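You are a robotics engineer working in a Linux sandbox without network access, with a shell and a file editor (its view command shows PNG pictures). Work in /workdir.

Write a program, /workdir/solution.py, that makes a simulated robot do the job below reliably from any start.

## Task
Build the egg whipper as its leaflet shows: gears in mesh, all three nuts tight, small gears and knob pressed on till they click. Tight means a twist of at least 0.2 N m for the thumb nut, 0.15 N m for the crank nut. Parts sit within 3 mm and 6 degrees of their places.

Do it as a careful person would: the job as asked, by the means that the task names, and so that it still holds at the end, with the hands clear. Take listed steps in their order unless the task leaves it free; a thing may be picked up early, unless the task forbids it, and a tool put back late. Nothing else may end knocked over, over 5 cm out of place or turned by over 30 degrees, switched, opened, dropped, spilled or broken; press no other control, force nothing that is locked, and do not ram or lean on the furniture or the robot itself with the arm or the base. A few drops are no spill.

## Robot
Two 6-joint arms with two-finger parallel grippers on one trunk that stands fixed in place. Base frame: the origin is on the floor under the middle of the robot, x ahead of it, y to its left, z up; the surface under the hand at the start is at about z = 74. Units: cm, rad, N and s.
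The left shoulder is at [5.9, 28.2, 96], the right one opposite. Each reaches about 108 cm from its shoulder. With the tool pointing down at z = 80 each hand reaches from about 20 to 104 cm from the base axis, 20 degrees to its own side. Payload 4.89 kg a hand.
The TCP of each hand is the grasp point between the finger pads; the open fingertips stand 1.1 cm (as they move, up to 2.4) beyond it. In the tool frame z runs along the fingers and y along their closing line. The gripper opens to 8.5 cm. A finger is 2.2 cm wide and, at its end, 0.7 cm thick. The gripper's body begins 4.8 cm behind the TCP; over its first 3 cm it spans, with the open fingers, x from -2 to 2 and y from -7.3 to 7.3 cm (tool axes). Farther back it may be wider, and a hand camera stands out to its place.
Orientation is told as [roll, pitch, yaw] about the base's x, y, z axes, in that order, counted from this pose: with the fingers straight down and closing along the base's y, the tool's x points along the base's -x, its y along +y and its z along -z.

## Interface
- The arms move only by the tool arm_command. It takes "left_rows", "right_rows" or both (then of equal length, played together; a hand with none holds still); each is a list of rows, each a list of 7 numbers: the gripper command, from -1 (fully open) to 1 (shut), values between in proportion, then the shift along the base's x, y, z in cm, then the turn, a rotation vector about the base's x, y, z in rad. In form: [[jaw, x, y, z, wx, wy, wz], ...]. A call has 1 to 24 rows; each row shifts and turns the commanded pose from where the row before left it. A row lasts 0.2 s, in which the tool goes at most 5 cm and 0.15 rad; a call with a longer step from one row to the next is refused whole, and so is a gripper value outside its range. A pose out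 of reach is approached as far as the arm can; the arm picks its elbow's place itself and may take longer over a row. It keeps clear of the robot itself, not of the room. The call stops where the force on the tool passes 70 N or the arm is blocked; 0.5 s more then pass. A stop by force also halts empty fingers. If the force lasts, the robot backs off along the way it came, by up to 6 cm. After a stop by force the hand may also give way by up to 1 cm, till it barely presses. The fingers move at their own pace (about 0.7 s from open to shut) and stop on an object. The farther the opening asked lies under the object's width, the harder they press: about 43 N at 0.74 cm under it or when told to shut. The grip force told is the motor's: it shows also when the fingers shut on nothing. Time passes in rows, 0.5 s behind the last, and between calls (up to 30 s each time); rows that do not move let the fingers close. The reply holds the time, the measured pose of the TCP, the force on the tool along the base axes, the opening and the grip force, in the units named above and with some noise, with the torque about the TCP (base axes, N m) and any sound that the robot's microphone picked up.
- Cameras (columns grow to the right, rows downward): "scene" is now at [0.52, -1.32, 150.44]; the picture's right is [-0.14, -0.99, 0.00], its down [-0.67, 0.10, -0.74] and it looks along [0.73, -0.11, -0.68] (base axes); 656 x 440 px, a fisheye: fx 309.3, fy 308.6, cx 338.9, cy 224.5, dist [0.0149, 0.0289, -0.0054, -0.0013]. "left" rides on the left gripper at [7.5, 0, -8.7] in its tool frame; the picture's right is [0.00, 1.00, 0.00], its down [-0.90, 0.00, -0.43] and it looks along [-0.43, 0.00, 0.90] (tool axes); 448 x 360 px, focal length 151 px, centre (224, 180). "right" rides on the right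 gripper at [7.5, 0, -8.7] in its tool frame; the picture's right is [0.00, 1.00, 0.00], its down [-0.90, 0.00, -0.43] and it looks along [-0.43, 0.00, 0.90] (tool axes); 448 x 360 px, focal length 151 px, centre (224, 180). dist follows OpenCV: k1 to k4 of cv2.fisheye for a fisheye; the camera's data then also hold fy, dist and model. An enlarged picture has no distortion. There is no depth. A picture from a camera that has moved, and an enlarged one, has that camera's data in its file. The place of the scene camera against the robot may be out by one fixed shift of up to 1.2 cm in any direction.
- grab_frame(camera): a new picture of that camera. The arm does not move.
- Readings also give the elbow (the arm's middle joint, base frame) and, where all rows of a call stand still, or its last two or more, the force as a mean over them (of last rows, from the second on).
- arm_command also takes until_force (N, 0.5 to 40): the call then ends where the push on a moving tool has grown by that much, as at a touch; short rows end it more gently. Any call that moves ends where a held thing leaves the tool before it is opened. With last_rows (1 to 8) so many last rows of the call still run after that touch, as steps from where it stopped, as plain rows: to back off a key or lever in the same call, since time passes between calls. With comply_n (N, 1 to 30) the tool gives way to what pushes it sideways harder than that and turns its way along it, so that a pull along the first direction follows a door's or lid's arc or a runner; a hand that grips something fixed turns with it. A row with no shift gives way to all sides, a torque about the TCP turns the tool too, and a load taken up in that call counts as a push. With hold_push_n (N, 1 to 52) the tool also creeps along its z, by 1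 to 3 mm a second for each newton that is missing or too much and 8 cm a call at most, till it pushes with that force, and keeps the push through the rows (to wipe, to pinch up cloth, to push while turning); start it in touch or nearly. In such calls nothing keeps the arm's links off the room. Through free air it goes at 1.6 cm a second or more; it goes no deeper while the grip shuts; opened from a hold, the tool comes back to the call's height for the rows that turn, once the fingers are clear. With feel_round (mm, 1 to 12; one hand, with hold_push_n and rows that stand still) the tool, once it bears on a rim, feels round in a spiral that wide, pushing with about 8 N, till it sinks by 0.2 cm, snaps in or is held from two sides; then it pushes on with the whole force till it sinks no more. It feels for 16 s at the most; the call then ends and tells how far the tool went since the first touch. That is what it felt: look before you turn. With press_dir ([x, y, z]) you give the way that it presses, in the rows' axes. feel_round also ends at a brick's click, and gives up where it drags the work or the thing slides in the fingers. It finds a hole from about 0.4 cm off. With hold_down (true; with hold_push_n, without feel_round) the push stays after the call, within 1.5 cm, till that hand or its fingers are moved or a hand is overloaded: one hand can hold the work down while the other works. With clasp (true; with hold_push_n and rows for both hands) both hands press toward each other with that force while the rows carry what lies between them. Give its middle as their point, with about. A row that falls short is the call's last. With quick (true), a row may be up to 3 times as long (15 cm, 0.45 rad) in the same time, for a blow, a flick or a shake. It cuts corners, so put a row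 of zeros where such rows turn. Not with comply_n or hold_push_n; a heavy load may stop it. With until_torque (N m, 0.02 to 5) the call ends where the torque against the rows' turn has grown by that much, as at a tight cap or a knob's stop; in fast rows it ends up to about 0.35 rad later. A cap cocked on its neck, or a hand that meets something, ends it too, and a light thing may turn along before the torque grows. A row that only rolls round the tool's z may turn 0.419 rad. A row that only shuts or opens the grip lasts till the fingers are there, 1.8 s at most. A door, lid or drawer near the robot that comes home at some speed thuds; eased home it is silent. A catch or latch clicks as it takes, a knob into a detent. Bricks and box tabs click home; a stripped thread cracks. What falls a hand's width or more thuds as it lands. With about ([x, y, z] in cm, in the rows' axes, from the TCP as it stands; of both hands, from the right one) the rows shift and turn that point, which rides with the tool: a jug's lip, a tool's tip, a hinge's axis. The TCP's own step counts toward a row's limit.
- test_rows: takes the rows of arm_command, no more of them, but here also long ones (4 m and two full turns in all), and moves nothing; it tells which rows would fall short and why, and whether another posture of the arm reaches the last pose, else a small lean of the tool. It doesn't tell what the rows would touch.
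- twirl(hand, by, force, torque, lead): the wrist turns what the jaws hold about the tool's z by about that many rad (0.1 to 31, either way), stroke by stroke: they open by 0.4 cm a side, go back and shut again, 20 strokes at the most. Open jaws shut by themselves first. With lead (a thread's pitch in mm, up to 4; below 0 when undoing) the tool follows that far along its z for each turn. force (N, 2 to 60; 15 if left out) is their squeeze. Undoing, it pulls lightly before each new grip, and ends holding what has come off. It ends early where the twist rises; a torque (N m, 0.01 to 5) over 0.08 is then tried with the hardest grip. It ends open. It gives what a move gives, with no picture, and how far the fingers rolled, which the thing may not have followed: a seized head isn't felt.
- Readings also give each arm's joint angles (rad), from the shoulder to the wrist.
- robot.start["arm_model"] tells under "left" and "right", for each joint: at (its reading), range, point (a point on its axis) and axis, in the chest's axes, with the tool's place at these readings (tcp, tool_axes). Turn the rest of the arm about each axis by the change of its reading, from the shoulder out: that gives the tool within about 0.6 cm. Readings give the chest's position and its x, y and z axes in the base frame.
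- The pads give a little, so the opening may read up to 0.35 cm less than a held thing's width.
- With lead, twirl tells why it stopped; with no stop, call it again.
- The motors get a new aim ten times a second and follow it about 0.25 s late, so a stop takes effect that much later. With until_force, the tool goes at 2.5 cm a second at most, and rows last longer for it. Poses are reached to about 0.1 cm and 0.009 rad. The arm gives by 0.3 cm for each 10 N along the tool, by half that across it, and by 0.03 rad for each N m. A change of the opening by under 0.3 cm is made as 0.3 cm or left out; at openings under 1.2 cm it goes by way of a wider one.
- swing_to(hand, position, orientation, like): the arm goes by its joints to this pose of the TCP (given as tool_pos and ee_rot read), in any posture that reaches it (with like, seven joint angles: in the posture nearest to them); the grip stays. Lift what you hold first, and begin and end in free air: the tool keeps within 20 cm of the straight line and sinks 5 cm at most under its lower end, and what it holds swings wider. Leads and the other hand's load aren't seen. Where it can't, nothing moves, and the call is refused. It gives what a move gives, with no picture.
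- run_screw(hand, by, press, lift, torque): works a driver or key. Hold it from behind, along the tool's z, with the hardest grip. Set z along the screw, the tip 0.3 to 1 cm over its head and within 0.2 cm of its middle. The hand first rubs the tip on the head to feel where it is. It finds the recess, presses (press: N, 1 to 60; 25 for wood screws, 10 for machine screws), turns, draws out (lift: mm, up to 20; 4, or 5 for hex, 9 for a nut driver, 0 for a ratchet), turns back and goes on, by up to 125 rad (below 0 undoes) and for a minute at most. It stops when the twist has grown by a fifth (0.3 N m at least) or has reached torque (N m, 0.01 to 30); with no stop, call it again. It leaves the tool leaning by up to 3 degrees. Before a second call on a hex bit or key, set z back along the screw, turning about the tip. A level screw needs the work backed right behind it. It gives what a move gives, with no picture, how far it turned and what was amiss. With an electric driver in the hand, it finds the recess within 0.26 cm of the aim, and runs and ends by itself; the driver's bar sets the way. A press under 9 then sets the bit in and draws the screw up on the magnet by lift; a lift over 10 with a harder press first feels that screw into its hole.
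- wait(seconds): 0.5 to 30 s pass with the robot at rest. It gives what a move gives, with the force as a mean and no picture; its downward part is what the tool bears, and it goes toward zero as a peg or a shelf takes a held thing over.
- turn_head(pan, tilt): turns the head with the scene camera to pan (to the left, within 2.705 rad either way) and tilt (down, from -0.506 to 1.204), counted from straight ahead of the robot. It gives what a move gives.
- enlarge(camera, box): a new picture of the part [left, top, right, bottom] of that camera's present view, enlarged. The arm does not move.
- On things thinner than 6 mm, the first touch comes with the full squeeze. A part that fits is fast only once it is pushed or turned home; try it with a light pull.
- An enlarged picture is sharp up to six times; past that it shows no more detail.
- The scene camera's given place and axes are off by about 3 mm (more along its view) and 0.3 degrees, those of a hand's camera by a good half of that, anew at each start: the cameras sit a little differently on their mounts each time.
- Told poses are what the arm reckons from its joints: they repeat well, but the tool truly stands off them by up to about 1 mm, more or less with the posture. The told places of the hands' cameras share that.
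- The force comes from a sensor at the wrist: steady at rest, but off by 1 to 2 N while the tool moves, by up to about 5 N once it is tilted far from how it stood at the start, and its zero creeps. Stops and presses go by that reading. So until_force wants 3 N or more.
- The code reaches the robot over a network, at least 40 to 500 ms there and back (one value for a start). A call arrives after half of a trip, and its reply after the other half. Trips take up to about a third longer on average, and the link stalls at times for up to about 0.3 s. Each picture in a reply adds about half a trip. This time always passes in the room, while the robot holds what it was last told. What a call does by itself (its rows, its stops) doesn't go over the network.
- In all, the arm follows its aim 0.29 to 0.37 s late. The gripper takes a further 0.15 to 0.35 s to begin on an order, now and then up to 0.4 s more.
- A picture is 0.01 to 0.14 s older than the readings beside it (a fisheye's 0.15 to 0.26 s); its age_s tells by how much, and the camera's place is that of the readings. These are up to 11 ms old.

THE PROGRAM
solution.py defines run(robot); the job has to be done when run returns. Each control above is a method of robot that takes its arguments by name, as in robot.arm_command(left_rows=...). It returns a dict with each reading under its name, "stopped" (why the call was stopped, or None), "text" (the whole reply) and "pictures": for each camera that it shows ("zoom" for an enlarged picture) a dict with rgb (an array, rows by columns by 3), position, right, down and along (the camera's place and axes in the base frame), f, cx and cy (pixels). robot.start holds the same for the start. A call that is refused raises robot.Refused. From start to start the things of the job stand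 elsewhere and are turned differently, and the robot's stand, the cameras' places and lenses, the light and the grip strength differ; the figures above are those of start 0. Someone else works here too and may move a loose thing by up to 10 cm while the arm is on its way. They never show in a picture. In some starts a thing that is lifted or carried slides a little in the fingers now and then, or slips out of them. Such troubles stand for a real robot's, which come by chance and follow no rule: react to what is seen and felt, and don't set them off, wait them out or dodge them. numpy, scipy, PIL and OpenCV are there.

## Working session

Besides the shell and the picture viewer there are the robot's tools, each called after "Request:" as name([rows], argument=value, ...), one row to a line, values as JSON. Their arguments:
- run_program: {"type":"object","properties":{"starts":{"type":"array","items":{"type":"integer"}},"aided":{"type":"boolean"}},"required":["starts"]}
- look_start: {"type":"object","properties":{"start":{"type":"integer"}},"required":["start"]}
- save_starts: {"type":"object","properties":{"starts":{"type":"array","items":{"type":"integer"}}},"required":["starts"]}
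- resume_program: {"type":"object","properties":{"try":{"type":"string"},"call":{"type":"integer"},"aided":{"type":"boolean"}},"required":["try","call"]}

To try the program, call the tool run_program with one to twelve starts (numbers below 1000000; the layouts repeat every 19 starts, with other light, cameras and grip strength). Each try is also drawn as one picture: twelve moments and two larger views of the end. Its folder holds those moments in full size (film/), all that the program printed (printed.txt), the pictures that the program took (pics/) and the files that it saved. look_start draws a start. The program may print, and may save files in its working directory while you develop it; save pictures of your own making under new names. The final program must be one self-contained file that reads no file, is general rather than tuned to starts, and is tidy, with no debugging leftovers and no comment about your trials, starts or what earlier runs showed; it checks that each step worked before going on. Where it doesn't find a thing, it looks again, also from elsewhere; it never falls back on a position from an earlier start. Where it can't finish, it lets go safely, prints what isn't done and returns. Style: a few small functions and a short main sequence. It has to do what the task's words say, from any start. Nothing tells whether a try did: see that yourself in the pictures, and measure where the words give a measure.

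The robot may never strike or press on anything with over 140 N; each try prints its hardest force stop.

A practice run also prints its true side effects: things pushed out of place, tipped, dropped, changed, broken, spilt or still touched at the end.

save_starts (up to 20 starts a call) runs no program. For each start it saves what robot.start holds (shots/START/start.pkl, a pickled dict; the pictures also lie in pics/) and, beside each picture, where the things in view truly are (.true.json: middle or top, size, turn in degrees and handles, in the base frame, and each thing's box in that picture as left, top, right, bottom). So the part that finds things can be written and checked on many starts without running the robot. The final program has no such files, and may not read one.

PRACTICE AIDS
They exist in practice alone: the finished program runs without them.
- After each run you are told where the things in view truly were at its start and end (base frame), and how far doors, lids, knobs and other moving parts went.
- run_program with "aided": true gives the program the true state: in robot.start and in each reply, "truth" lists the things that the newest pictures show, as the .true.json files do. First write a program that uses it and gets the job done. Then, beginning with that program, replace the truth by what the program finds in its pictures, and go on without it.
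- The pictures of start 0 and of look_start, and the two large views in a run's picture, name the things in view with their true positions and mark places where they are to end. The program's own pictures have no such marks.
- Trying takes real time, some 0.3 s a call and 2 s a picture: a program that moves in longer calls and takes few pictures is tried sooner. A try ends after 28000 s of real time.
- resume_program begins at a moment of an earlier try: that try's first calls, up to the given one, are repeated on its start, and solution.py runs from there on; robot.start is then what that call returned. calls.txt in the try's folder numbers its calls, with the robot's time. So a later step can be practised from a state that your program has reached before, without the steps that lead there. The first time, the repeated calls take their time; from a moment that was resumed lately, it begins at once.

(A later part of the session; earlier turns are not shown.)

```bash
cd /workdir; cat src/20_parts.py src/60_hands.py
```

```text
# ---------------------------------------------------------------- the parts

ACROSS = (0, pi)
STEEP = (0, -0.3, 0.3, -0.55, 0.55, -0.68, 0.68, -0.85, 0.85, -1.07, 1.07)


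@dataclass
class Grip:
    """How the fingers take a thing, in its own frame."""
    point: tuple                 # the middle between the pads
    width: float
    below: float                 # how far the fingertips reach below that point
    yaws: tuple = tuple(np.arange(24) * pi / 12)
    pitches: tuple = (0, -0.2, 0.2, -0.35, 0.35, -0.5, 0.5)
    lean: float = 0.0            # the slope of the faces that the pads lie on
    asides: tuple = (0.45,)      # how far off the pads' middle line the point may lie, toward their lower edge
    short: float = 0.0           # how far short of its seat it is when the fingertips meet the host
    loose: bool = False          # whether the fingers just pinch it, at any turn and whatever its width there


@dataclass(eq=False)
class Kind:
    """What a sort of thing looks like, in its own frame: z up, the origin in its underside."""
    name: str
    blocks: list                 # its solid body
    edges: list
    spots: dict                  # colour name: points that show this colour
    period: float = 0.0          # the range of turns about z that look different; 0 if round
    rests: list = field(default_factory=lambda: [shift()])
    lean: float = 0.0            # how far it may lean where it lies
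    step: float = 0.0            # how finely the table is searched for it; by its size if 0
    grip: Grip = None

    def __post_init__(self):
        self.edges = np.vstack(self.edges)
        self.spots = {colour: np.vstack(rows)[:, :3] for colour, rows in self.spots.items()}
        self.height = max(b[6] for b in self.blocks)
        self.radius = max(np.hypot(abs(b[0]) + b[2] - b[4], abs(b[1]) + b[3] - b[4]) + b[4] for b in self.blocks)
        self.step = self.step or np.clip(self.radius / 10, 0.3, 2.0)
        self.middle = next(iter(self.spots.values())).mean(0)
        self.span = norm(self.edges[:, :3] - self.middle, axis=1).max()


POSTS = [(-8.2, 0.0), (8.2, 0.0)]
BEATER_HOLES = [(-2.1, -2.0), (2.1, -2.0)]
SHAFT, FUNNEL_HOLE, CRANK_PIN = (-3.55, 3.41), (3.5, 3.0), (5.55, 0.0)

BASE = Kind(
    "base",
    [block(10.5, 7.2, 0, 1.6, corner=3), *(drum(0.8, 1.6, 9.2, *at) for at in POSTS),
     *(drum(0.4, 9.2, 14.4, *at) for at in POSTS)],
    [frame_edges(10.52, 7.22, 1.32, corner=3), ring(6.06, 2.28), ring(5.79, 2.28),
     frame_edges(3, 0.6, 1.38, y=-7.82, counts=(8, 2))[:10],
     *(rows for at in POSTS for rows in (ring(0.3, 14.4, *at, count=20), ring(0.4, 14.3, *at, count=20), ring(0.8, 9.2, *at, count=16),
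                                         flank(0.4, 9.6, 0.4, 12.8, *at), flank(0.8, 3, 0.8, 9, *at)))],
    {"red": [frame_edges(9.7, 6.5, 1.6, corner=3, counts=(3, 1))[::2], ring(3, 1.6, count=4)],
     "orange": [line((-3, -8.0, 1.38), (3, -8.0, 1.38), 4)]}, 2 * pi)
BOWL = Kind(
    "bowl", [drum(5.5, 0, 0.2), *(drum(0.7, 0, 7.5, *at) for at in ring(5.7, 0, count=20)[:, :2])],
    [ring(6.31, 7.66, count=60), ring(6.17, 7.66, count=60), ring(5.43, 0.35, count=30)],
    {"glass": [ring(3.5, 0.3, count=8), ring(6.18, 7.55, count=12)]},
    grip=Grip((0, 6.0, 6.6), 0.3, 1.0, pitches=(0,), lean=-0.09))
DECK = Kind(
    "deck",
    [block(9.7, 6.6, 0, 0.5, corner=3), block(3, 0.27, 0.5, 2.5, y=-6.13), drum(0.45, 0.5, 2.1, *SHAFT)],
    [frame_edges(9.7, 6.6, 0.5, corner=3), ring(0.85, 0.5, *FUNNEL_HOLE, count=20),
     frame_edges(3, 0.27, 2.5, y=-6.13, counts=(6, 1)), *(ring(0.455, 0.5, *at, count=16) for at in POSTS),
     *(ring(1.54, 0.5, *at, count=24) for at in BEATER_HOLES)],
    {"white": [frame_edges(8.9, 5.2, 0.5, corner=2, counts=(3, 2))[::2], ring(0.8, 0.5, y=2, count=2)],
     "orange": [line((-3, -6.13, 2.3), (3, -6.13, 2.3), 3)]}, 2 * pi,
    [shift(z=0.7)], lean=0.1, grip=Grip((0, -6.13, 1.7), 0.54, 0.9, ACROSS, (0,)))
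BRIDGE = Kind(
    "bridge", [block(9.7, 2.87, 0, 0.8, y=1.865, corner=1.2)],
    [frame_edges(9.7, 2.87, 0.8, y=1.865, corner=1.2, counts=(16, 5)), ring(0.925, 0.8, *SHAFT, count=24),
     ring(0.85, 0.8, *FUNNEL_HOLE, count=24), *(ring(0.5, 0.8, *at, count=20) for at in POSTS)],
    {"slate": [frame_edges(9.0, 2.2, 0.8, y=1.865, counts=(5, 1))]}, 2 * pi, [shift(z=1.0)], lean=0.05,
    grip=Grip((0, 1.865, 0.5), 5.74, 1.0, ACROSS, (0,)))
BEATER = Kind(
    "beater", [drum(1.2, 0, 5.9), drum(1.48, 5.9, 6.5), drum(1.78, 6.5, 7.3), drum(0.39, 7.3, 8.5)],
    [ring(1.78, 7.3, count=48), ring(1.78, 6.5, side=1), ring(0.29, 8.55, count=12), flank(0.39, 7.4, 0.39, 8.3, count=3)],
    {"ivory": [ring(1.2, 7.3, count=8)]}, rests=[shift(), shift(z=0.8)],
    grip=Grip((0, 0, 7.0), 3.56, 1.3, short=0.75))
SMALL_GEAR = Kind(
    "small gear", [drum(2.3, 0, 0.5), drum(1.62, 0, 1.0), drum(0.87, 1.0, 1.6)],
    [ring(0.87, 1.6), ring(0.42, 1.6, count=24), teeth(12, 1.75, 2.38, 0.6)],
    {"blue": [ring(1.3, 1.0, count=8)]}, pi / 6, grip=Grip((0, 0, 1.4), 1.74, 0.3, pitches=(0, -0.2, 0.2, -0.3, 0.3)))
LARGE_GEAR = Kind(
    "large gear", [drum(3.7, 0, 0.8), drum(3.03, 0, 1.6), drum(1.1, 1.6, 2.2), drum(0.8, 2.2, 7.0),
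                   drum(0.5, 7.0, 7.9), drum(0.3, 7.9, 9.07)],
    [ring(3.02, 1.7, count=40), ring(0.7, 7.04, count=20), flank(0.8, 2.5, 0.8, 6.8, count=8),
     ring(0.2, 9.08, count=24), ring(0.3, 8.98, side=-1, lid=0.2, count=24), flank(0.3, 8.1, 0.3, 8.9, count=3),
     teeth(20, 3.15, 3.78, 1.0, lid=1)],
    {"orange": [ring(2.2, 1.6, count=10)]}, pi / 10, grip=Grip((0, 0, 5.8), 1.6, 1.2))
SQUARE_END = np.vstack([frame_edges(0.45, 0.45, z, side=side, counts=(6, 6)) for z, side in ((7.04, 1), (7.8, 0))])
SLEEVE = Kind(
    "sleeve", [drum(0.88, 0, 2.7)],
    [ring(0.88, 2.7), ring(0.45, 2.7, count=24), flank(0.9, 0.2, 0.9, 2.5), ring(0.88, 0, side=1, count=20)],
    {"grey": [ring(0.66, 2.7, count=4), line((0, 0, 0.2), (0, 0, 1.6), 3)]}, grip=Grip((0, 0, 2.1), 1.8, 0.8))
THUMB_NUT = Kind(
    "thumb nut", [drum(1.37, 0.45, 1.5), drum(0.9, 0, 0.45)],
    [ring(1.36, 1.5), ring(0.42, 1.5, count=24), ring(1.37, 0.48, side=1, count=24)],
    {"brass": [ring(0.9, 1.5, count=6)], "dark": [ring(0.1, 1.4, count=2)]}, grip=Grip((0, 0, 1.0), 2.76, 0.6))
CRANK = Kind(
    "crank", [block(3.72, 0.98, 0, 1.0, x=2.72), drum(0.4, 1.0, 2.45, *CRANK_PIN)],
    [frame_edges(3.72, 0.98, 1.0, x=2.72, counts=(12, 5)), frame_edges(0.49, 0.49, 1.0, counts=(5, 5)),
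     ring(0.27, 2.45, *CRANK_PIN, count=16), flank(0.4, 1.1, 0.4, 2.3, *CRANK_PIN, count=3)],
    {"silver": [line((0.8, 0, 1), (5, 0, 1), 5)]}, 2 * pi, grip=Grip((2.4, 0, 0.7), 1.96, 0.5, ACROSS))
CRANK_NUT = Kind(
    "crank nut", [drum(1.21, 0.44, 1.16), drum(0.8, 0, 1.56)],
    [ring(1.21, 1.16, side=-1), ring(1.22, 0.44, side=1), flank(1.22, 0.5, 1.22, 1.1, count=2), ring(0.8, 1.56, count=16)],
    {"black": [ring(0.7, 1.2, count=6)]}, grip=Grip((0, 0, 0.85), 2.44, 0.6))
KNOB = Kind(
    "knob", [drum(1.14, 0, 3.0), drum(0.7, 3.0, 3.25)],
    [flank(1.15, 0.1, 1.15, 1.45), flank(1.16, 1.6, 1.3, 2.36, count=4), flank(1.3, 2.4, 1.15, 2.98, count=4),
     flank(1.1, 3.03, 0.62, 3.28, count=3), ring(1.15, 0, side=1, count=28), ring(1.15, 0, lid=-1, count=20),
     ring(1.15, 1.55, side=1, count=16), ring(1.3, 2.38, side=-1, lid=0.2, count=24), ring(1.14, 3.0, side=1, count=16),
     ring(1.14, 3.0, lid=1, count=12), ring(0.42, 0, lid=-1, count=12)],
    {"brown": [line((0, 0, 0.2), (0, 0, 3.2), 5)]}, rests=[pose((-1.7, 0, 1.15), (0, pi / 2 - 0.06, 0)), shift()], step=0.4,
    grip=Grip((0, 0, 2.3), 2.6, 1.9, pitches=STEEP))
FUNNEL = Kind(
    "funnel", [drum(0.7, 0, 4.4), drum(1.6, 4.9, 5.5), drum(2.68, 5.6, 6.68)],
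    [ring(2.7, 6.68, count=48), ring(2.43, 6.68, count=48), ring(2.66, 5.6, side=1), flank(0.7, 0.1, 0.7, 3.0)],
    {"green": [ring(1.7, 6.3, count=8)]}, rests=[shift(), shift(z=2.8)], grip=Grip((0, 0, 6.2), 5.4, 1.1))
STRAINER = Kind(
    "strainer", [drum(2.69, 0.9, 1.83), drum(2.2, 0, 0.9)],
    [ring(2.71, 1.83, count=48), ring(2.43, 1.83, count=48), ring(2.68, 0.89, side=1)],
    {"yellow": [ring(2.57, 1.8, count=8), ring(0.6, 1.0, count=3)]}, grip=Grip((0, 0, 1.5), 5.4, 1.25, short=0.65))

LEAFLET = Kind(
    "leaflet", [block(7.9 - 0.6 * step, 21, 0, 2.2 * step + 1.3, x=7.7 + 0.6 * step) for step in range(12)],
    [line((0, -21, 0.2), (0, 21, 0.2), 16), line((14.5, -21, 26.5), (14.5, 21, 26.5), 16),
     *(line((0, y, 0.2), (14.5, y, 26.5), 12) for y in (-21, 21))],
    {"paper": [*(line((1, y, 2), (14, y, 25.6), 4) for y in (-19.5, 0, 19.5)), line((0.5, -20, 1), (0.5, 20, 1), 6)],
     "wood": [line((-1.2, -20, 0), (-1.2, 20, 0), 8)]}, pi / 3)
RACK = Kind(
    "rack", [block(10.0, 2.5, 6.3, 7.3), *(block(0.6, 2.2, 0, 6.3, x) for x in (-9, 9)), *(block(0.8, 4.1, 0, 0.9, x) for x in (-9, 9))],
    [frame_edges(9.7, 2.5, 7.3, counts=(8, 4)), *(ring(radius, 7.3, x, count=10) for radius, x in ((1.68, -6), (1.68, 0), (1.02, 6))),
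     *(frame_edges(0.8, 4.1, 0.6, x, counts=(1, 3)) for x in (-9, 9)),
     *(line((x, y, 1), (x, y, 4.5), 3) for x in (-9.35, -8.6, 8.6, 9.35) for y in (-2.2, 2.2))],
    {"shade": [grid((-9, 9), (-1.5, 0, 1.5), (1.5, 3))], "wood": [frame_edges(9.2, 2.1, 7.3, counts=(3, 1))]},
    pi / 3, [spin(-pi / 2), spin(pi / 2)], step=0.6)
EGGS = list(itertools.product((-5.9, 0, 5.9), (-2.93, 2.93)))
EGG_TRAY = Kind(
    "egg tray", [block(9.6, 6.4, 0, 2.6), block(8.2, 5.2, 2.6, 7.0, corner=2.2)],
    [rows for at in EGGS for rows in (flank(1.8, 3.4, 2.2, 4.4, *at, count=2), flank(2.2, 4.4, 1.8, 5.8, *at, count=2),
                                      ring(2.0, 5.3, *at, side=-1, count=10))],
    {"paper": [ring(1.2, 5.0, *at, count=3) for at in EGGS]}, pi)

WOOD = (0.32, -0.44)             # the hue of the table in a warm light
TINT_NOISE = array([0.15, 0.06, 0.06], "f4")
# Lowest and highest brightness, red over green and blue over green: logarithms, taken against the table.
COLOURS = {
    "red": [(-0.7, 0.2, 0.1), (0.1, 0.8, 0.3)], "orange": [(-0.6, 0.12, -0.55), (0.15, 0.5, 0.03)],
    "yellow": [(-0.9, -0.2, -1.1), (0.4, 0.15, -0.25)], "green": [(-1.2, -0.75, -0.35), (-0.3, -0.42, -0.05)],
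    "blue": [(-0.9, -0.7, 0.48), (0.0, -0.33, 0.8)], "brown": [(-0.9, 0.04, -0.3), (-0.15, 0.22, -0.04)],
    "white": [(0.2, -0.25, 0.18), (0.7, -0.14, 0.3)], "silver": [(-0.2, -0.25, 0.2), (0.7, -0.13, 0.34)],
    "grey": [(-0.7, -0.25, 0.19), (0.2, -0.12, 0.32)], "slate": [(-0.85, -0.24, 0.2), (-0.3, -0.13, 0.33)],
    "black": [(-1.7, -0.24, 0.2), (-0.5, -0.13, 0.33)], "glass": [(-0.1, -0.22, 0.1), (0.5, -0.08, 0.28)],
    "ivory": [(-0.3, -0.25, 0.16), (0.7, -0.12, 0.3)],
    "rust": [(-0.8, 0.25, -0.9), (0.15, 0.55, -0.1)], "bare": [(-0.15, -0.04, -0.05), (0.2, 0.04, 0.06)],
    "brass": [(-0.9, -0.22, -1.1), (0.6, 0.15, 0.15)], "dark": [(-3.0, -0.4, -1.2), (-0.6, 0.5, 0.4)],
    "shade": [(-1.0, 0.12, -0.33), (-0.35, 0.25, -0.13)],
    "paper": [(-0.6, -0.22, 0.15), (0.5, -0.08, 0.3)], "wood": [(-0.8, -0.05, -0.1), (0.3, 0.1, 0.08)]}

PLATES = [BRIDGE, DECK, BASE]


def resting(edges, point, turn):
    """The pose in which a body with these edges lies on the table, turned so and with the point over the origin."""
    frame = turn @ pose(-array(point))
    return shift(z=-moved(frame, edges[:, :3])[:, 2].min()) @ frame


def tumbled(kind, edges, radius, z, *tilts, spots=None, blocks=None):
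    """A round kind as it looks from all sides, also resting at these tilts, and gripped where it has this radius."""
    return replace(kind, edges=edges, blocks=blocks or kind.blocks,
                   spots=spots or {next(iter(kind.spots)): ring(0.6 * radius, z, count=8)},
                   rests=kind.rests + [resting(np.vstack(edges), (0, 0, z), pose(turn=(0, tilt, 0))) for tilt in tilts],
                   grip=Grip((0, 0, z), 2 * radius, 1.3, tuple(np.arange(12) * pi / 6), STEEP, asides=(0.45, -0.45)))


def pinched(kind):
    """The kind with a grip that only serves to take it out of a tight place."""
    grip = kind.grip
    return replace(kind, grip=Grip(grip.point, min(grip.width + 2.4, 7.0), 0.6, pitches=STEEP, loose=True))


def tumbled_crank():
    """The crank as it looks from all sides; it is turned over by its ends."""
    edges = np.r_[CRANK.edges, placed(shift(z=-1), CRANK.edges[CRANK.edges[:, 2] == 1])]
    turns = [*pose(turn=(0, pi / 2, 0)) @ spin([pi / 2, -pi / 2]), pose(turn=(0, pi + 0.226, 0))]
    return replace(CRANK, edges=edges, spots={"silver": line((0.8, 0, 0.5), (5, 0, 0.5), 5)},
                   rests=CRANK.rests + [resting(edges, (2.72, 0, 0.5), turn) for turn in turns],
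                   grip=Grip((2.72, 0, 0.5), 7.44, 1.3, (pi / 2, -pi / 2), STEEP, asides=(0.45, -0.45)))


WHISK = [(0.45, 0.05), (1.05, 0.65), (1.27, 1.75), (0.95, 2.9), (0.24, 3.9), (0.22, 5.2)]
# What a part is looked for as, once it has been dropped.
TUMBLED = {kind.name: kind for kind in (
    replace(DECK, lean=0.2), replace(BRIDGE, lean=0.2), tumbled_crank(),
    tumbled(BEATER, [lathed((1.25, 5.3), (1.48, 5.85), (1.48, 6.5), (1.78, 6.5), (1.78, 7.3), (0.39, 7.3), (0.39, 8.4)),
                     *(flank(*low, *high, count=8) for low, high in itertools.pairwise(WHISK))], 1.78, 6.9, 1.483,
            spots={"ivory": np.r_[ring(1.1, 6.9, count=4), ring(0.9, 5.8, count=4), line((0, 0, 4), (0, 0, 8.2), 4)],
                   "wood": grid([0], (-1.1, 1.1), (4.0, 4.6))},
            blocks=[drum(0.2, 0, 5.3), drum(0.9, 0.7, 2.8), drum(1.25, 5.3, 5.9), *BEATER.blocks[1:]]),
    tumbled(SMALL_GEAR, [lathed((0.45, 0), (1.62, 0), (1.62, 1.0), (0.87, 1.0), (0.87, 1.6), (0.42, 1.6)),
                         teeth(12, 1.75, 2.38, 0.25)], 2.36, 0.25, 1.25, pi),
    tumbled(LARGE_GEAR, [LARGE_GEAR.edges, lathed((0.52, 0), (1.7, 0), (1.7, 0.8)), lathed((1.1, 1.7), (1.1, 2.3))],
            0.8, 4.8, 2.0, spots={"rust": ring(2.2, 1.2, count=10)},
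            blocks=[drum(1.7, 0, 0.8), drum(3.6, 0.8, 1.0), drum(3.03, 0.8, 1.6), *LARGE_GEAR.blocks[2:]]),
    tumbled(SLEEVE, [lathed((0.45, 0), (0.88, 0), (0.88, 2.7), (0.45, 2.7))], 0.9, 1.35, pi / 2),
    tumbled(THUMB_NUT, [lathed((0.5, 0), (0.78, 0), (0.78, 0.45), (1.35, 0.45), (1.36, 1.5), (0.42, 1.5))], 1.38, 0.9, pi / 2, pi),
    tumbled(CRANK_NUT, [lathed((0.38, 0), (0.7, 0), (0.7, 0.44), (1.21, 0.44), (1.21, 1.16), (0.8, 1.56))], 1.22, 0.8, pi / 2, pi),
    tumbled(FUNNEL, [lathed((0.45, 0.1), (0.7, 0.5), (0.72, 4.25), (2.68, 5.55), (2.7, 6.68), (2.43, 6.68))], 2.7, 6.15, pi / 2, 1.2, pi),
    tumbled(STRAINER, [lathed((1.5, 0), (2.38, 0.89), (2.68, 0.89), (2.71, 1.83), (2.43, 1.83))], 2.7, 1.3, pi / 2, pi))}

SEARCH_ORDER = [RACK, BEATER, BEATER, BASE, DECK, BRIDGE, LARGE_GEAR, SMALL_GEAR, SMALL_GEAR, FUNNEL, BOWL, LEAFLET, EGG_TRAY,
                STRAINER, CRANK, THUMB_NUT, THUMB_NUT, SLEEVE, SLEEVE, CRANK_NUT, KNOB]
UPRIGHT = {kind.name: kind for kind in SEARCH_ORDER}
LEAST_SCORE = {LARGE_GEAR: 0.2, BEATER: 0.65, CRANK: 0.5, THUMB_NUT: 0.6, SLEEVE: 0.5, CRANK_NUT: 0.55}
# ---------------------------------------------------------------- picking up and putting down

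ANY_TURN = spin(np.arange(24) * pi / 12)
SLIDES = [(0.5, 0.1, 0.7, 0.01, 0.03, 0.03), (0.3, 0.4, 0.4, 0.15, 0.05, 0.01), (0.6, 0.3, 0.8, 0.05, 0.25, 0.1)]


def grasps(kind, frame, level):
    """The poses of the tool that would grip a thing that lies at this pose and level, one list for each slant."""
    grip = kind.grip
    point = moved(frame, array([grip.point]))[0]
    in_rack = frame[2, 3] > TABLE + 0.5 and point[2] > TABLE + RACK.height
    below = min(grip.below, point[2] - TABLE - (level or in_rack * RACK.height) - 0.15)
    if grip.loose or frame[2, 2] < -0.7:
        frames = pose(point) @ spin(np.arctan2(frame[1, 0], frame[0, 0]) + array(grip.yaws))
    elif frame[2, 2] < 0.7:
        frames = pose(point) @ spin(np.arctan2(frame[1, 2], frame[0, 2]) + array(ACROSS))
    elif kind.period > pi:
        frames = frame @ pose(grip.point) @ spin(grip.yaws)
    else:
        frames = frame @ spin(grip.yaws) @ pose(grip.point, (grip.lean, 0, 0))
    for pitch, most in itertools.product(grip.pitches, grip.asides):
        sine = np.sin(pitch)
        aside = most * np.clip(3.1 * sine, -1, 1)
        depth = (below - 1.1 * abs(sine) + aside * sine) / np.cos(pitch)
        tools = frames @ pose(turn=(0, pitch, 0)) @ DOWN @ shift(aside, 0, depth - fingertip(grip.width))
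        if depth > 0:
            yield tools if frame[2, 2] > 0.7 and not grip.loose else tools[gets_past(kind, frame, tools)]


def gets_past(kind, frame, tools):
    """Whether the open gripper gets down to each of the poses without meeting the thing itself."""
    hand, ways = gripper_balls(kind.grip.width + 1.3), pose(np.outer((0, 1.5, 3), UP))[:, None] @ tools
    return (distance(moved(inv(frame) @ ways, hand[:, :3]), kind.blocks) - hand[:, 3]).min((0, 2)) > 0.3


def awkwardness(bench, arm, tools, opening, skip=None):
    """How tight each pose of the tool is for the arm; infinite where it cannot be taken."""
    able = arm.reaches(tools) & arm.reaches(shift(z=6) @ tools) & (tools[:, 2, 2] < -0.45)
    costs, tools = np.full(len(tools), np.inf), tools[able]
    if able.any():
        gaps = bench.gaps(arm, tools, opening, skip)
        tight = np.where(gaps.min(-1) > -0.1, np.log1p(np.exp(-gaps / 0.8).sum(-1)), np.inf)
        costs[able] = tight + 0.03 * arm.roll(tools) ** 2 + 2.5 * abs(1 + tools[:, 2, 2]) ** 0.5
    return costs


def plan_grasp(bench, thing, seats, arms, upright=False, as_if=None):
    """The cost, arm and grasp that suit best both where the thing lies (or is taken to) and where it goes."""
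    kind, frame, plans = (as_if or thing).kind, (as_if or thing).pose, []
    roofs = [body for body, _ in bench.shelves()]
    for arm, tools in itertools.product(arms, grasps(kind, frame, bench.level((as_if or thing).middle))):
        costs = awkwardness(bench, arm, tools, kind.grip.width + 1.3, thing) + 0.04 * abs(tools[:, 1, 3] - arm.shoulder[1])
        costs += 0.1 * norm((tools - arm.aim)[:, :3, :3], axis=(1, 2))
        costs += 2 * ~in_sight(moved(tools, CAMERA[None])[:, 0], moved(frame, array([kind.grip.point])), roofs)[:, 0]
        for tried in bench.tried:
            alike = (tools[:, :3, 1] @ tried[:3, 1]) ** 4 + (norm((tools - tried)[:, :3, :3], axis=(1, 2)) < 0.15)
            costs += alike * (norm((tools - tried)[:, :3, 3], axis=1) < 1.5)
        for i in np.argsort(costs)[:2]:
            there = shift(z=kind.grip.short) @ seats @ inv(frame) @ tools[i]
            if np.isfinite(costs[i]) and not (upright and there[0, 2, 2] > -0.998):
                plans.append((costs[i] + awkwardness(bench, arm, there, kind.grip.width + 0.8, thing).min(), arm, tools[i]))
    return min((plan for plan in plans if np.isfinite(plan[0])), key=lambda plan: plan[0], default=None)


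def best_seat(bench, arm, seats):
    """Of the seats, the one that the arm can best bring its load to."""
    tools = shift(z=arm.short()) @ seats @ inv(arm.hold)
    costs = awkwardness(bench, arm, tools, arm.opening + 0.8) + 0.2 * norm((tools - arm.aim)[:, :3, :3], axis=(1, 2))
    if not np.isfinite(costs).any():
        raise Trouble(f"the {arm.load.kind.name} cannot be brought there as it is held")
    return seats[costs.argmin()]


def feel_down(arm, depth, beyond=0.0, force=5.0, step=0.3):
    """Go down by the depth and beyond, until something is touched; returns whether the depth was reached.

    A touch that comes early may be a mere jump of the force reading, so it has to come twice.
    """
    goal = arm.aim[2, 3] - depth
    for _ in range(2):
        if not arm.lift(goal - beyond - arm.aim[2, 3], step, until_force=force)["stopped"] or arm.tool[2, 3] < goal + 0.25:
            return True
    return False


def check_hold(arm, spread=(0.02, 0.02, 0.02, 0.005, 0.01, 0.005)):
    """Measure how the load sits in the fingers; it may have slid, rocked or swung."""
    thing, kind = arm.load, arm.load.kind
    if not arm.holds():
        raise Trouble(f"the {kind.name} is not in the fingers")
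    thing.pose = arm.tool @ arm.hold
    view = arm.look(thing.middle, kind.span + 1.0)
    before = arm.tool @ arm.hold
    frame, support = refine([view], kind, before, spread, [], np.maximum(spread, (0.15, 0.1, 0.15, 0, 0, 0)), arm.tool)
    for slide in SLIDES:
        if support < 0.8:
            slid = refine([view], kind, before, slide, [], axes=arm.tool)
            frame, support = slid if slid[1] > support + 0.14 else (frame, support)
    if support > 0.45:
        thing.pose, arm.hold = frame, inv(arm.tool) @ frame
    elif kind is UPRIGHT[kind.name]:
        raise Trouble(f"the {kind.name} has shifted in the fingers")


def pick(bench, arm, thing, tool, views):
    """Take the thing up with the tool at this pose, after one more view of it from just above."""
    kind, grip = thing.kind, thing.kind.grip
    rise = kind.height - grip.point[2] if thing.pose[2, 2] > 0.7 else grip.width / 2
    hold, above = inv(tool) @ thing.pose, min(rise, 2.0) + grip.below + 0.8
    arm.jaw = 1 - 2 * min(grip.width + 1.4, WIDE_OPEN) / WIDE_OPEN
    bench.tried.append(tool)
    bench.travel(arm, shift(z=above + 1) @ tool, wary=4.5)
    near = [arm.look(thing.middle, kind.span + 0.7)]
    frame, support = refine(views + near, kind, thing.pose, resting_spread(kind) / len(views + near), bench.hiding(thing))
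    if support < 0.75 and views:
        alone = refine(near, kind, thing.pose, resting_spread(kind), bench.hiding(thing))
        frame, support = alone if alone[1] > support + 0.1 else (frame, support)
    if support < 0.45:
        raise Trouble(f"the {kind.name} has moved")
    thing.pose = frame
    arm.move(shift(z=above) @ frame @ inv(hold))
    if not feel_down(arm, above, step=0.4):
        arm.lift(above)
        raise Trouble(f"the fingers met something beside the {kind.name}")
    arm.open_to(0)
    arm.load, arm.hold, arm.source = thing, inv(arm.tool) @ thing.pose, thing.pose
    check_hold(arm, (0.04, 0.15, 0.06, 0.015, 0.01, 0.03))
    arm.lift(3.0, 0.7)
    if not arm.holds():
        raise Trouble(f"the {kind.name} has slid out of the grip")


def let_go(arm):
    """Open the fingers and draw them off."""
    thing = arm.load
    thing.pose, thing.handled = arm.tool @ arm.hold, True
    arm.open_to(thing.kind.grip.width + 1.0)
    arm.load = None
    arm.lift(3.0)
    return thing


def set_down(bench, arm, places):
    """Stand or lay the load on the table at one of these poses."""
    check_hold(arm)
    place = best_seat(bench, arm, places)
    bench.travel(arm, shift(z=2.0) @ place @ inv(arm.hold), wary=4.5)
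    check_hold(arm)
    arm.move(shift(z=1.5) @ place @ inv(arm.hold))
    feel_down(arm, 1.5, 1.5, step=0.2)
    let_go(arm).settle()


def look_over(bench, thing, seats, upright):
    """Inspect the thing with the arm that is likely to take it; returns that arm and its view, or None."""
    plan = plan_grasp(bench, thing, seats, bench.arms, upright) or plan_grasp(bench, thing, thing.pose[None], bench.arms)
    nearest = sorted(bench.arms, key=lambda arm: norm(thing.middle - arm.shoulder))
    plain = [(arm, arm.unrolled(pose(thing.middle, (0, -0.3, 0)) @ DOWN)) for arm in nearest]
    for arm, tool in ([plan[1:]] if plan else []) + plain:
        arm.jaw = 1 - 2 * min(thing.kind.grip.width + 1.4, WIDE_OPEN) / WIDE_OPEN
        with suppress(NoWay):
            view = inspect(bench, arm, thing, tool)
            return view and (arm, view)


def handier_places(bench, thing, seats, upright):
    """Poses on the table to which the thing can be brought, and from which it gets on better.

    What lies upside down goes on its side next, and what lies on its side is stood up. Where that
    cannot be done from here, the thing is first moved as it lies.
    """
    def passable(goals, kind=thing.kind, frame=thing.pose, upright=False):
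        return plan_grasp(bench, thing, goals, bench.arms, upright, Thing(kind, frame))

    turns, stands = ANY_TURN[::2], thing.pose[2, 2] > 0.7
    as_it_lies = turns if stands else turns @ shift(*-thing.middle[:2], -TABLE - bench.level(thing.middle)) @ thing.pose
    places = bare_places(bench, max(thing.kind.radius, 0 if stands else thing.kind.height / 2) + 2.0)
    places.sort(key=lambda place: norm(place[:2, 3] - (thing.middle + seats[0, :3, 3])[:2] / 2))
    places = (place for place in places if passable(place @ as_it_lies) and passable(seats, UPRIGHT[thing.kind.name], place, upright))
    places = array(list(itertools.islice(places, 4))).reshape(-1, 1, 4, 4)
    if thing.pose[2, 2] < -0.7:
        side = next(rest for rest in thing.kind.rests if abs(rest[2, 2]) < 0.7)
        turns = (turns[:, None] @ side @ (spin(ACROSS) if thing.kind.period > pi else turns)).reshape(-1, 4, 4)
    if stands or not len(places) or not thing.kind.grip.loose and passable((places @ turns).reshape(-1, 4, 4)):
        return (places @ turns).reshape(-1, 4, 4)
    return array([frame for place in places for frame in place @ as_it_lies if passable(place @ turns, bench.looks(thing.kind), frame)])


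def hemmed_in(bench, thing):
    """Whether there is no room for a small thing's usual grip, or that grip has failed twice where it lies."""
    failures = sum(norm(tool[:3, 3] + 2 * tool[:3, 2] - thing.middle) < 3 for tool in bench.tried)
    return thing.kind.radius < 7 and (failures > 1 or not plan_grasp(bench, thing, thing.pose[None], bench.arms))


def fetch(bench, kind, seats, upright):
    """Get a thing of this kind into a hand that can take it to one of the seats; returns that arm."""
    def plan_for(goals, upright=False):
        return plan_grasp(bench, thing, goals, [viewer], upright) or plan_grasp(bench, thing, goals, bench.arms, upright)

    for _ in range(6):
        thing, (viewer, view) = find(bench, kind, lambda thing: look_over(bench, thing, seats, upright))
        if hemmed_in(bench, thing):
            thing.kind = pinched(thing.kind)
        direct = thing.kind is kind and plan_for(seats, upright)
        places = [] if direct else handier_places(bench, thing, seats, upright)
        plan = direct or len(places) and plan_for(places)
        if not plan:
            break
        _, arm, tool = plan
        pick(bench, arm, thing, tool, [view] if arm is viewer else [])
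        if direct:
            return arm
        set_down(bench, arm, places)
    raise Trouble(f"the {kind.name} cannot be gripped where it lies")


def put_back(bench, arm):
    """Let go of the load where it was taken from, however it hangs in the fingers, or take note that it has fallen."""
    if arm.opening > 0.15 and norm(arm.tool @ arm.hold - arm.source) > 1.0:
        bench.travel(arm, shift(z=5) @ arm.source @ inv(arm.hold))
        feel_down(arm, 5)
    kept, thing = arm.holds(), let_go(arm)
    if not kept:
        thing.settle()
        thing.handled = False
        bench.dropped.add(thing.kind.name)


def free_hands(bench):
    """After trouble: put down what is still held, on a bare place if it has been carried off."""
    for arm in sorted(bench.arms, key=lambda arm: bool(arm.load)):
        arm.read(bench.robot.wait(seconds=0.5))
        arm.aim = arm.tool
        if arm.holds() and (arm.tool @ arm.hold)[2, 2] > 0.7 and norm(arm.tool @ arm.hold - arm.source) > 5:
            with suppress(Trouble):
                places = array(bare_places(bench, arm.load.kind.radius + 2.0)).reshape(-1, 1, 4, 4)
                set_down(bench, arm, (places @ ANY_TURN[::3]).reshape(-1, 4, 4))
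        if arm.load:
            put_back(bench, arm)
```

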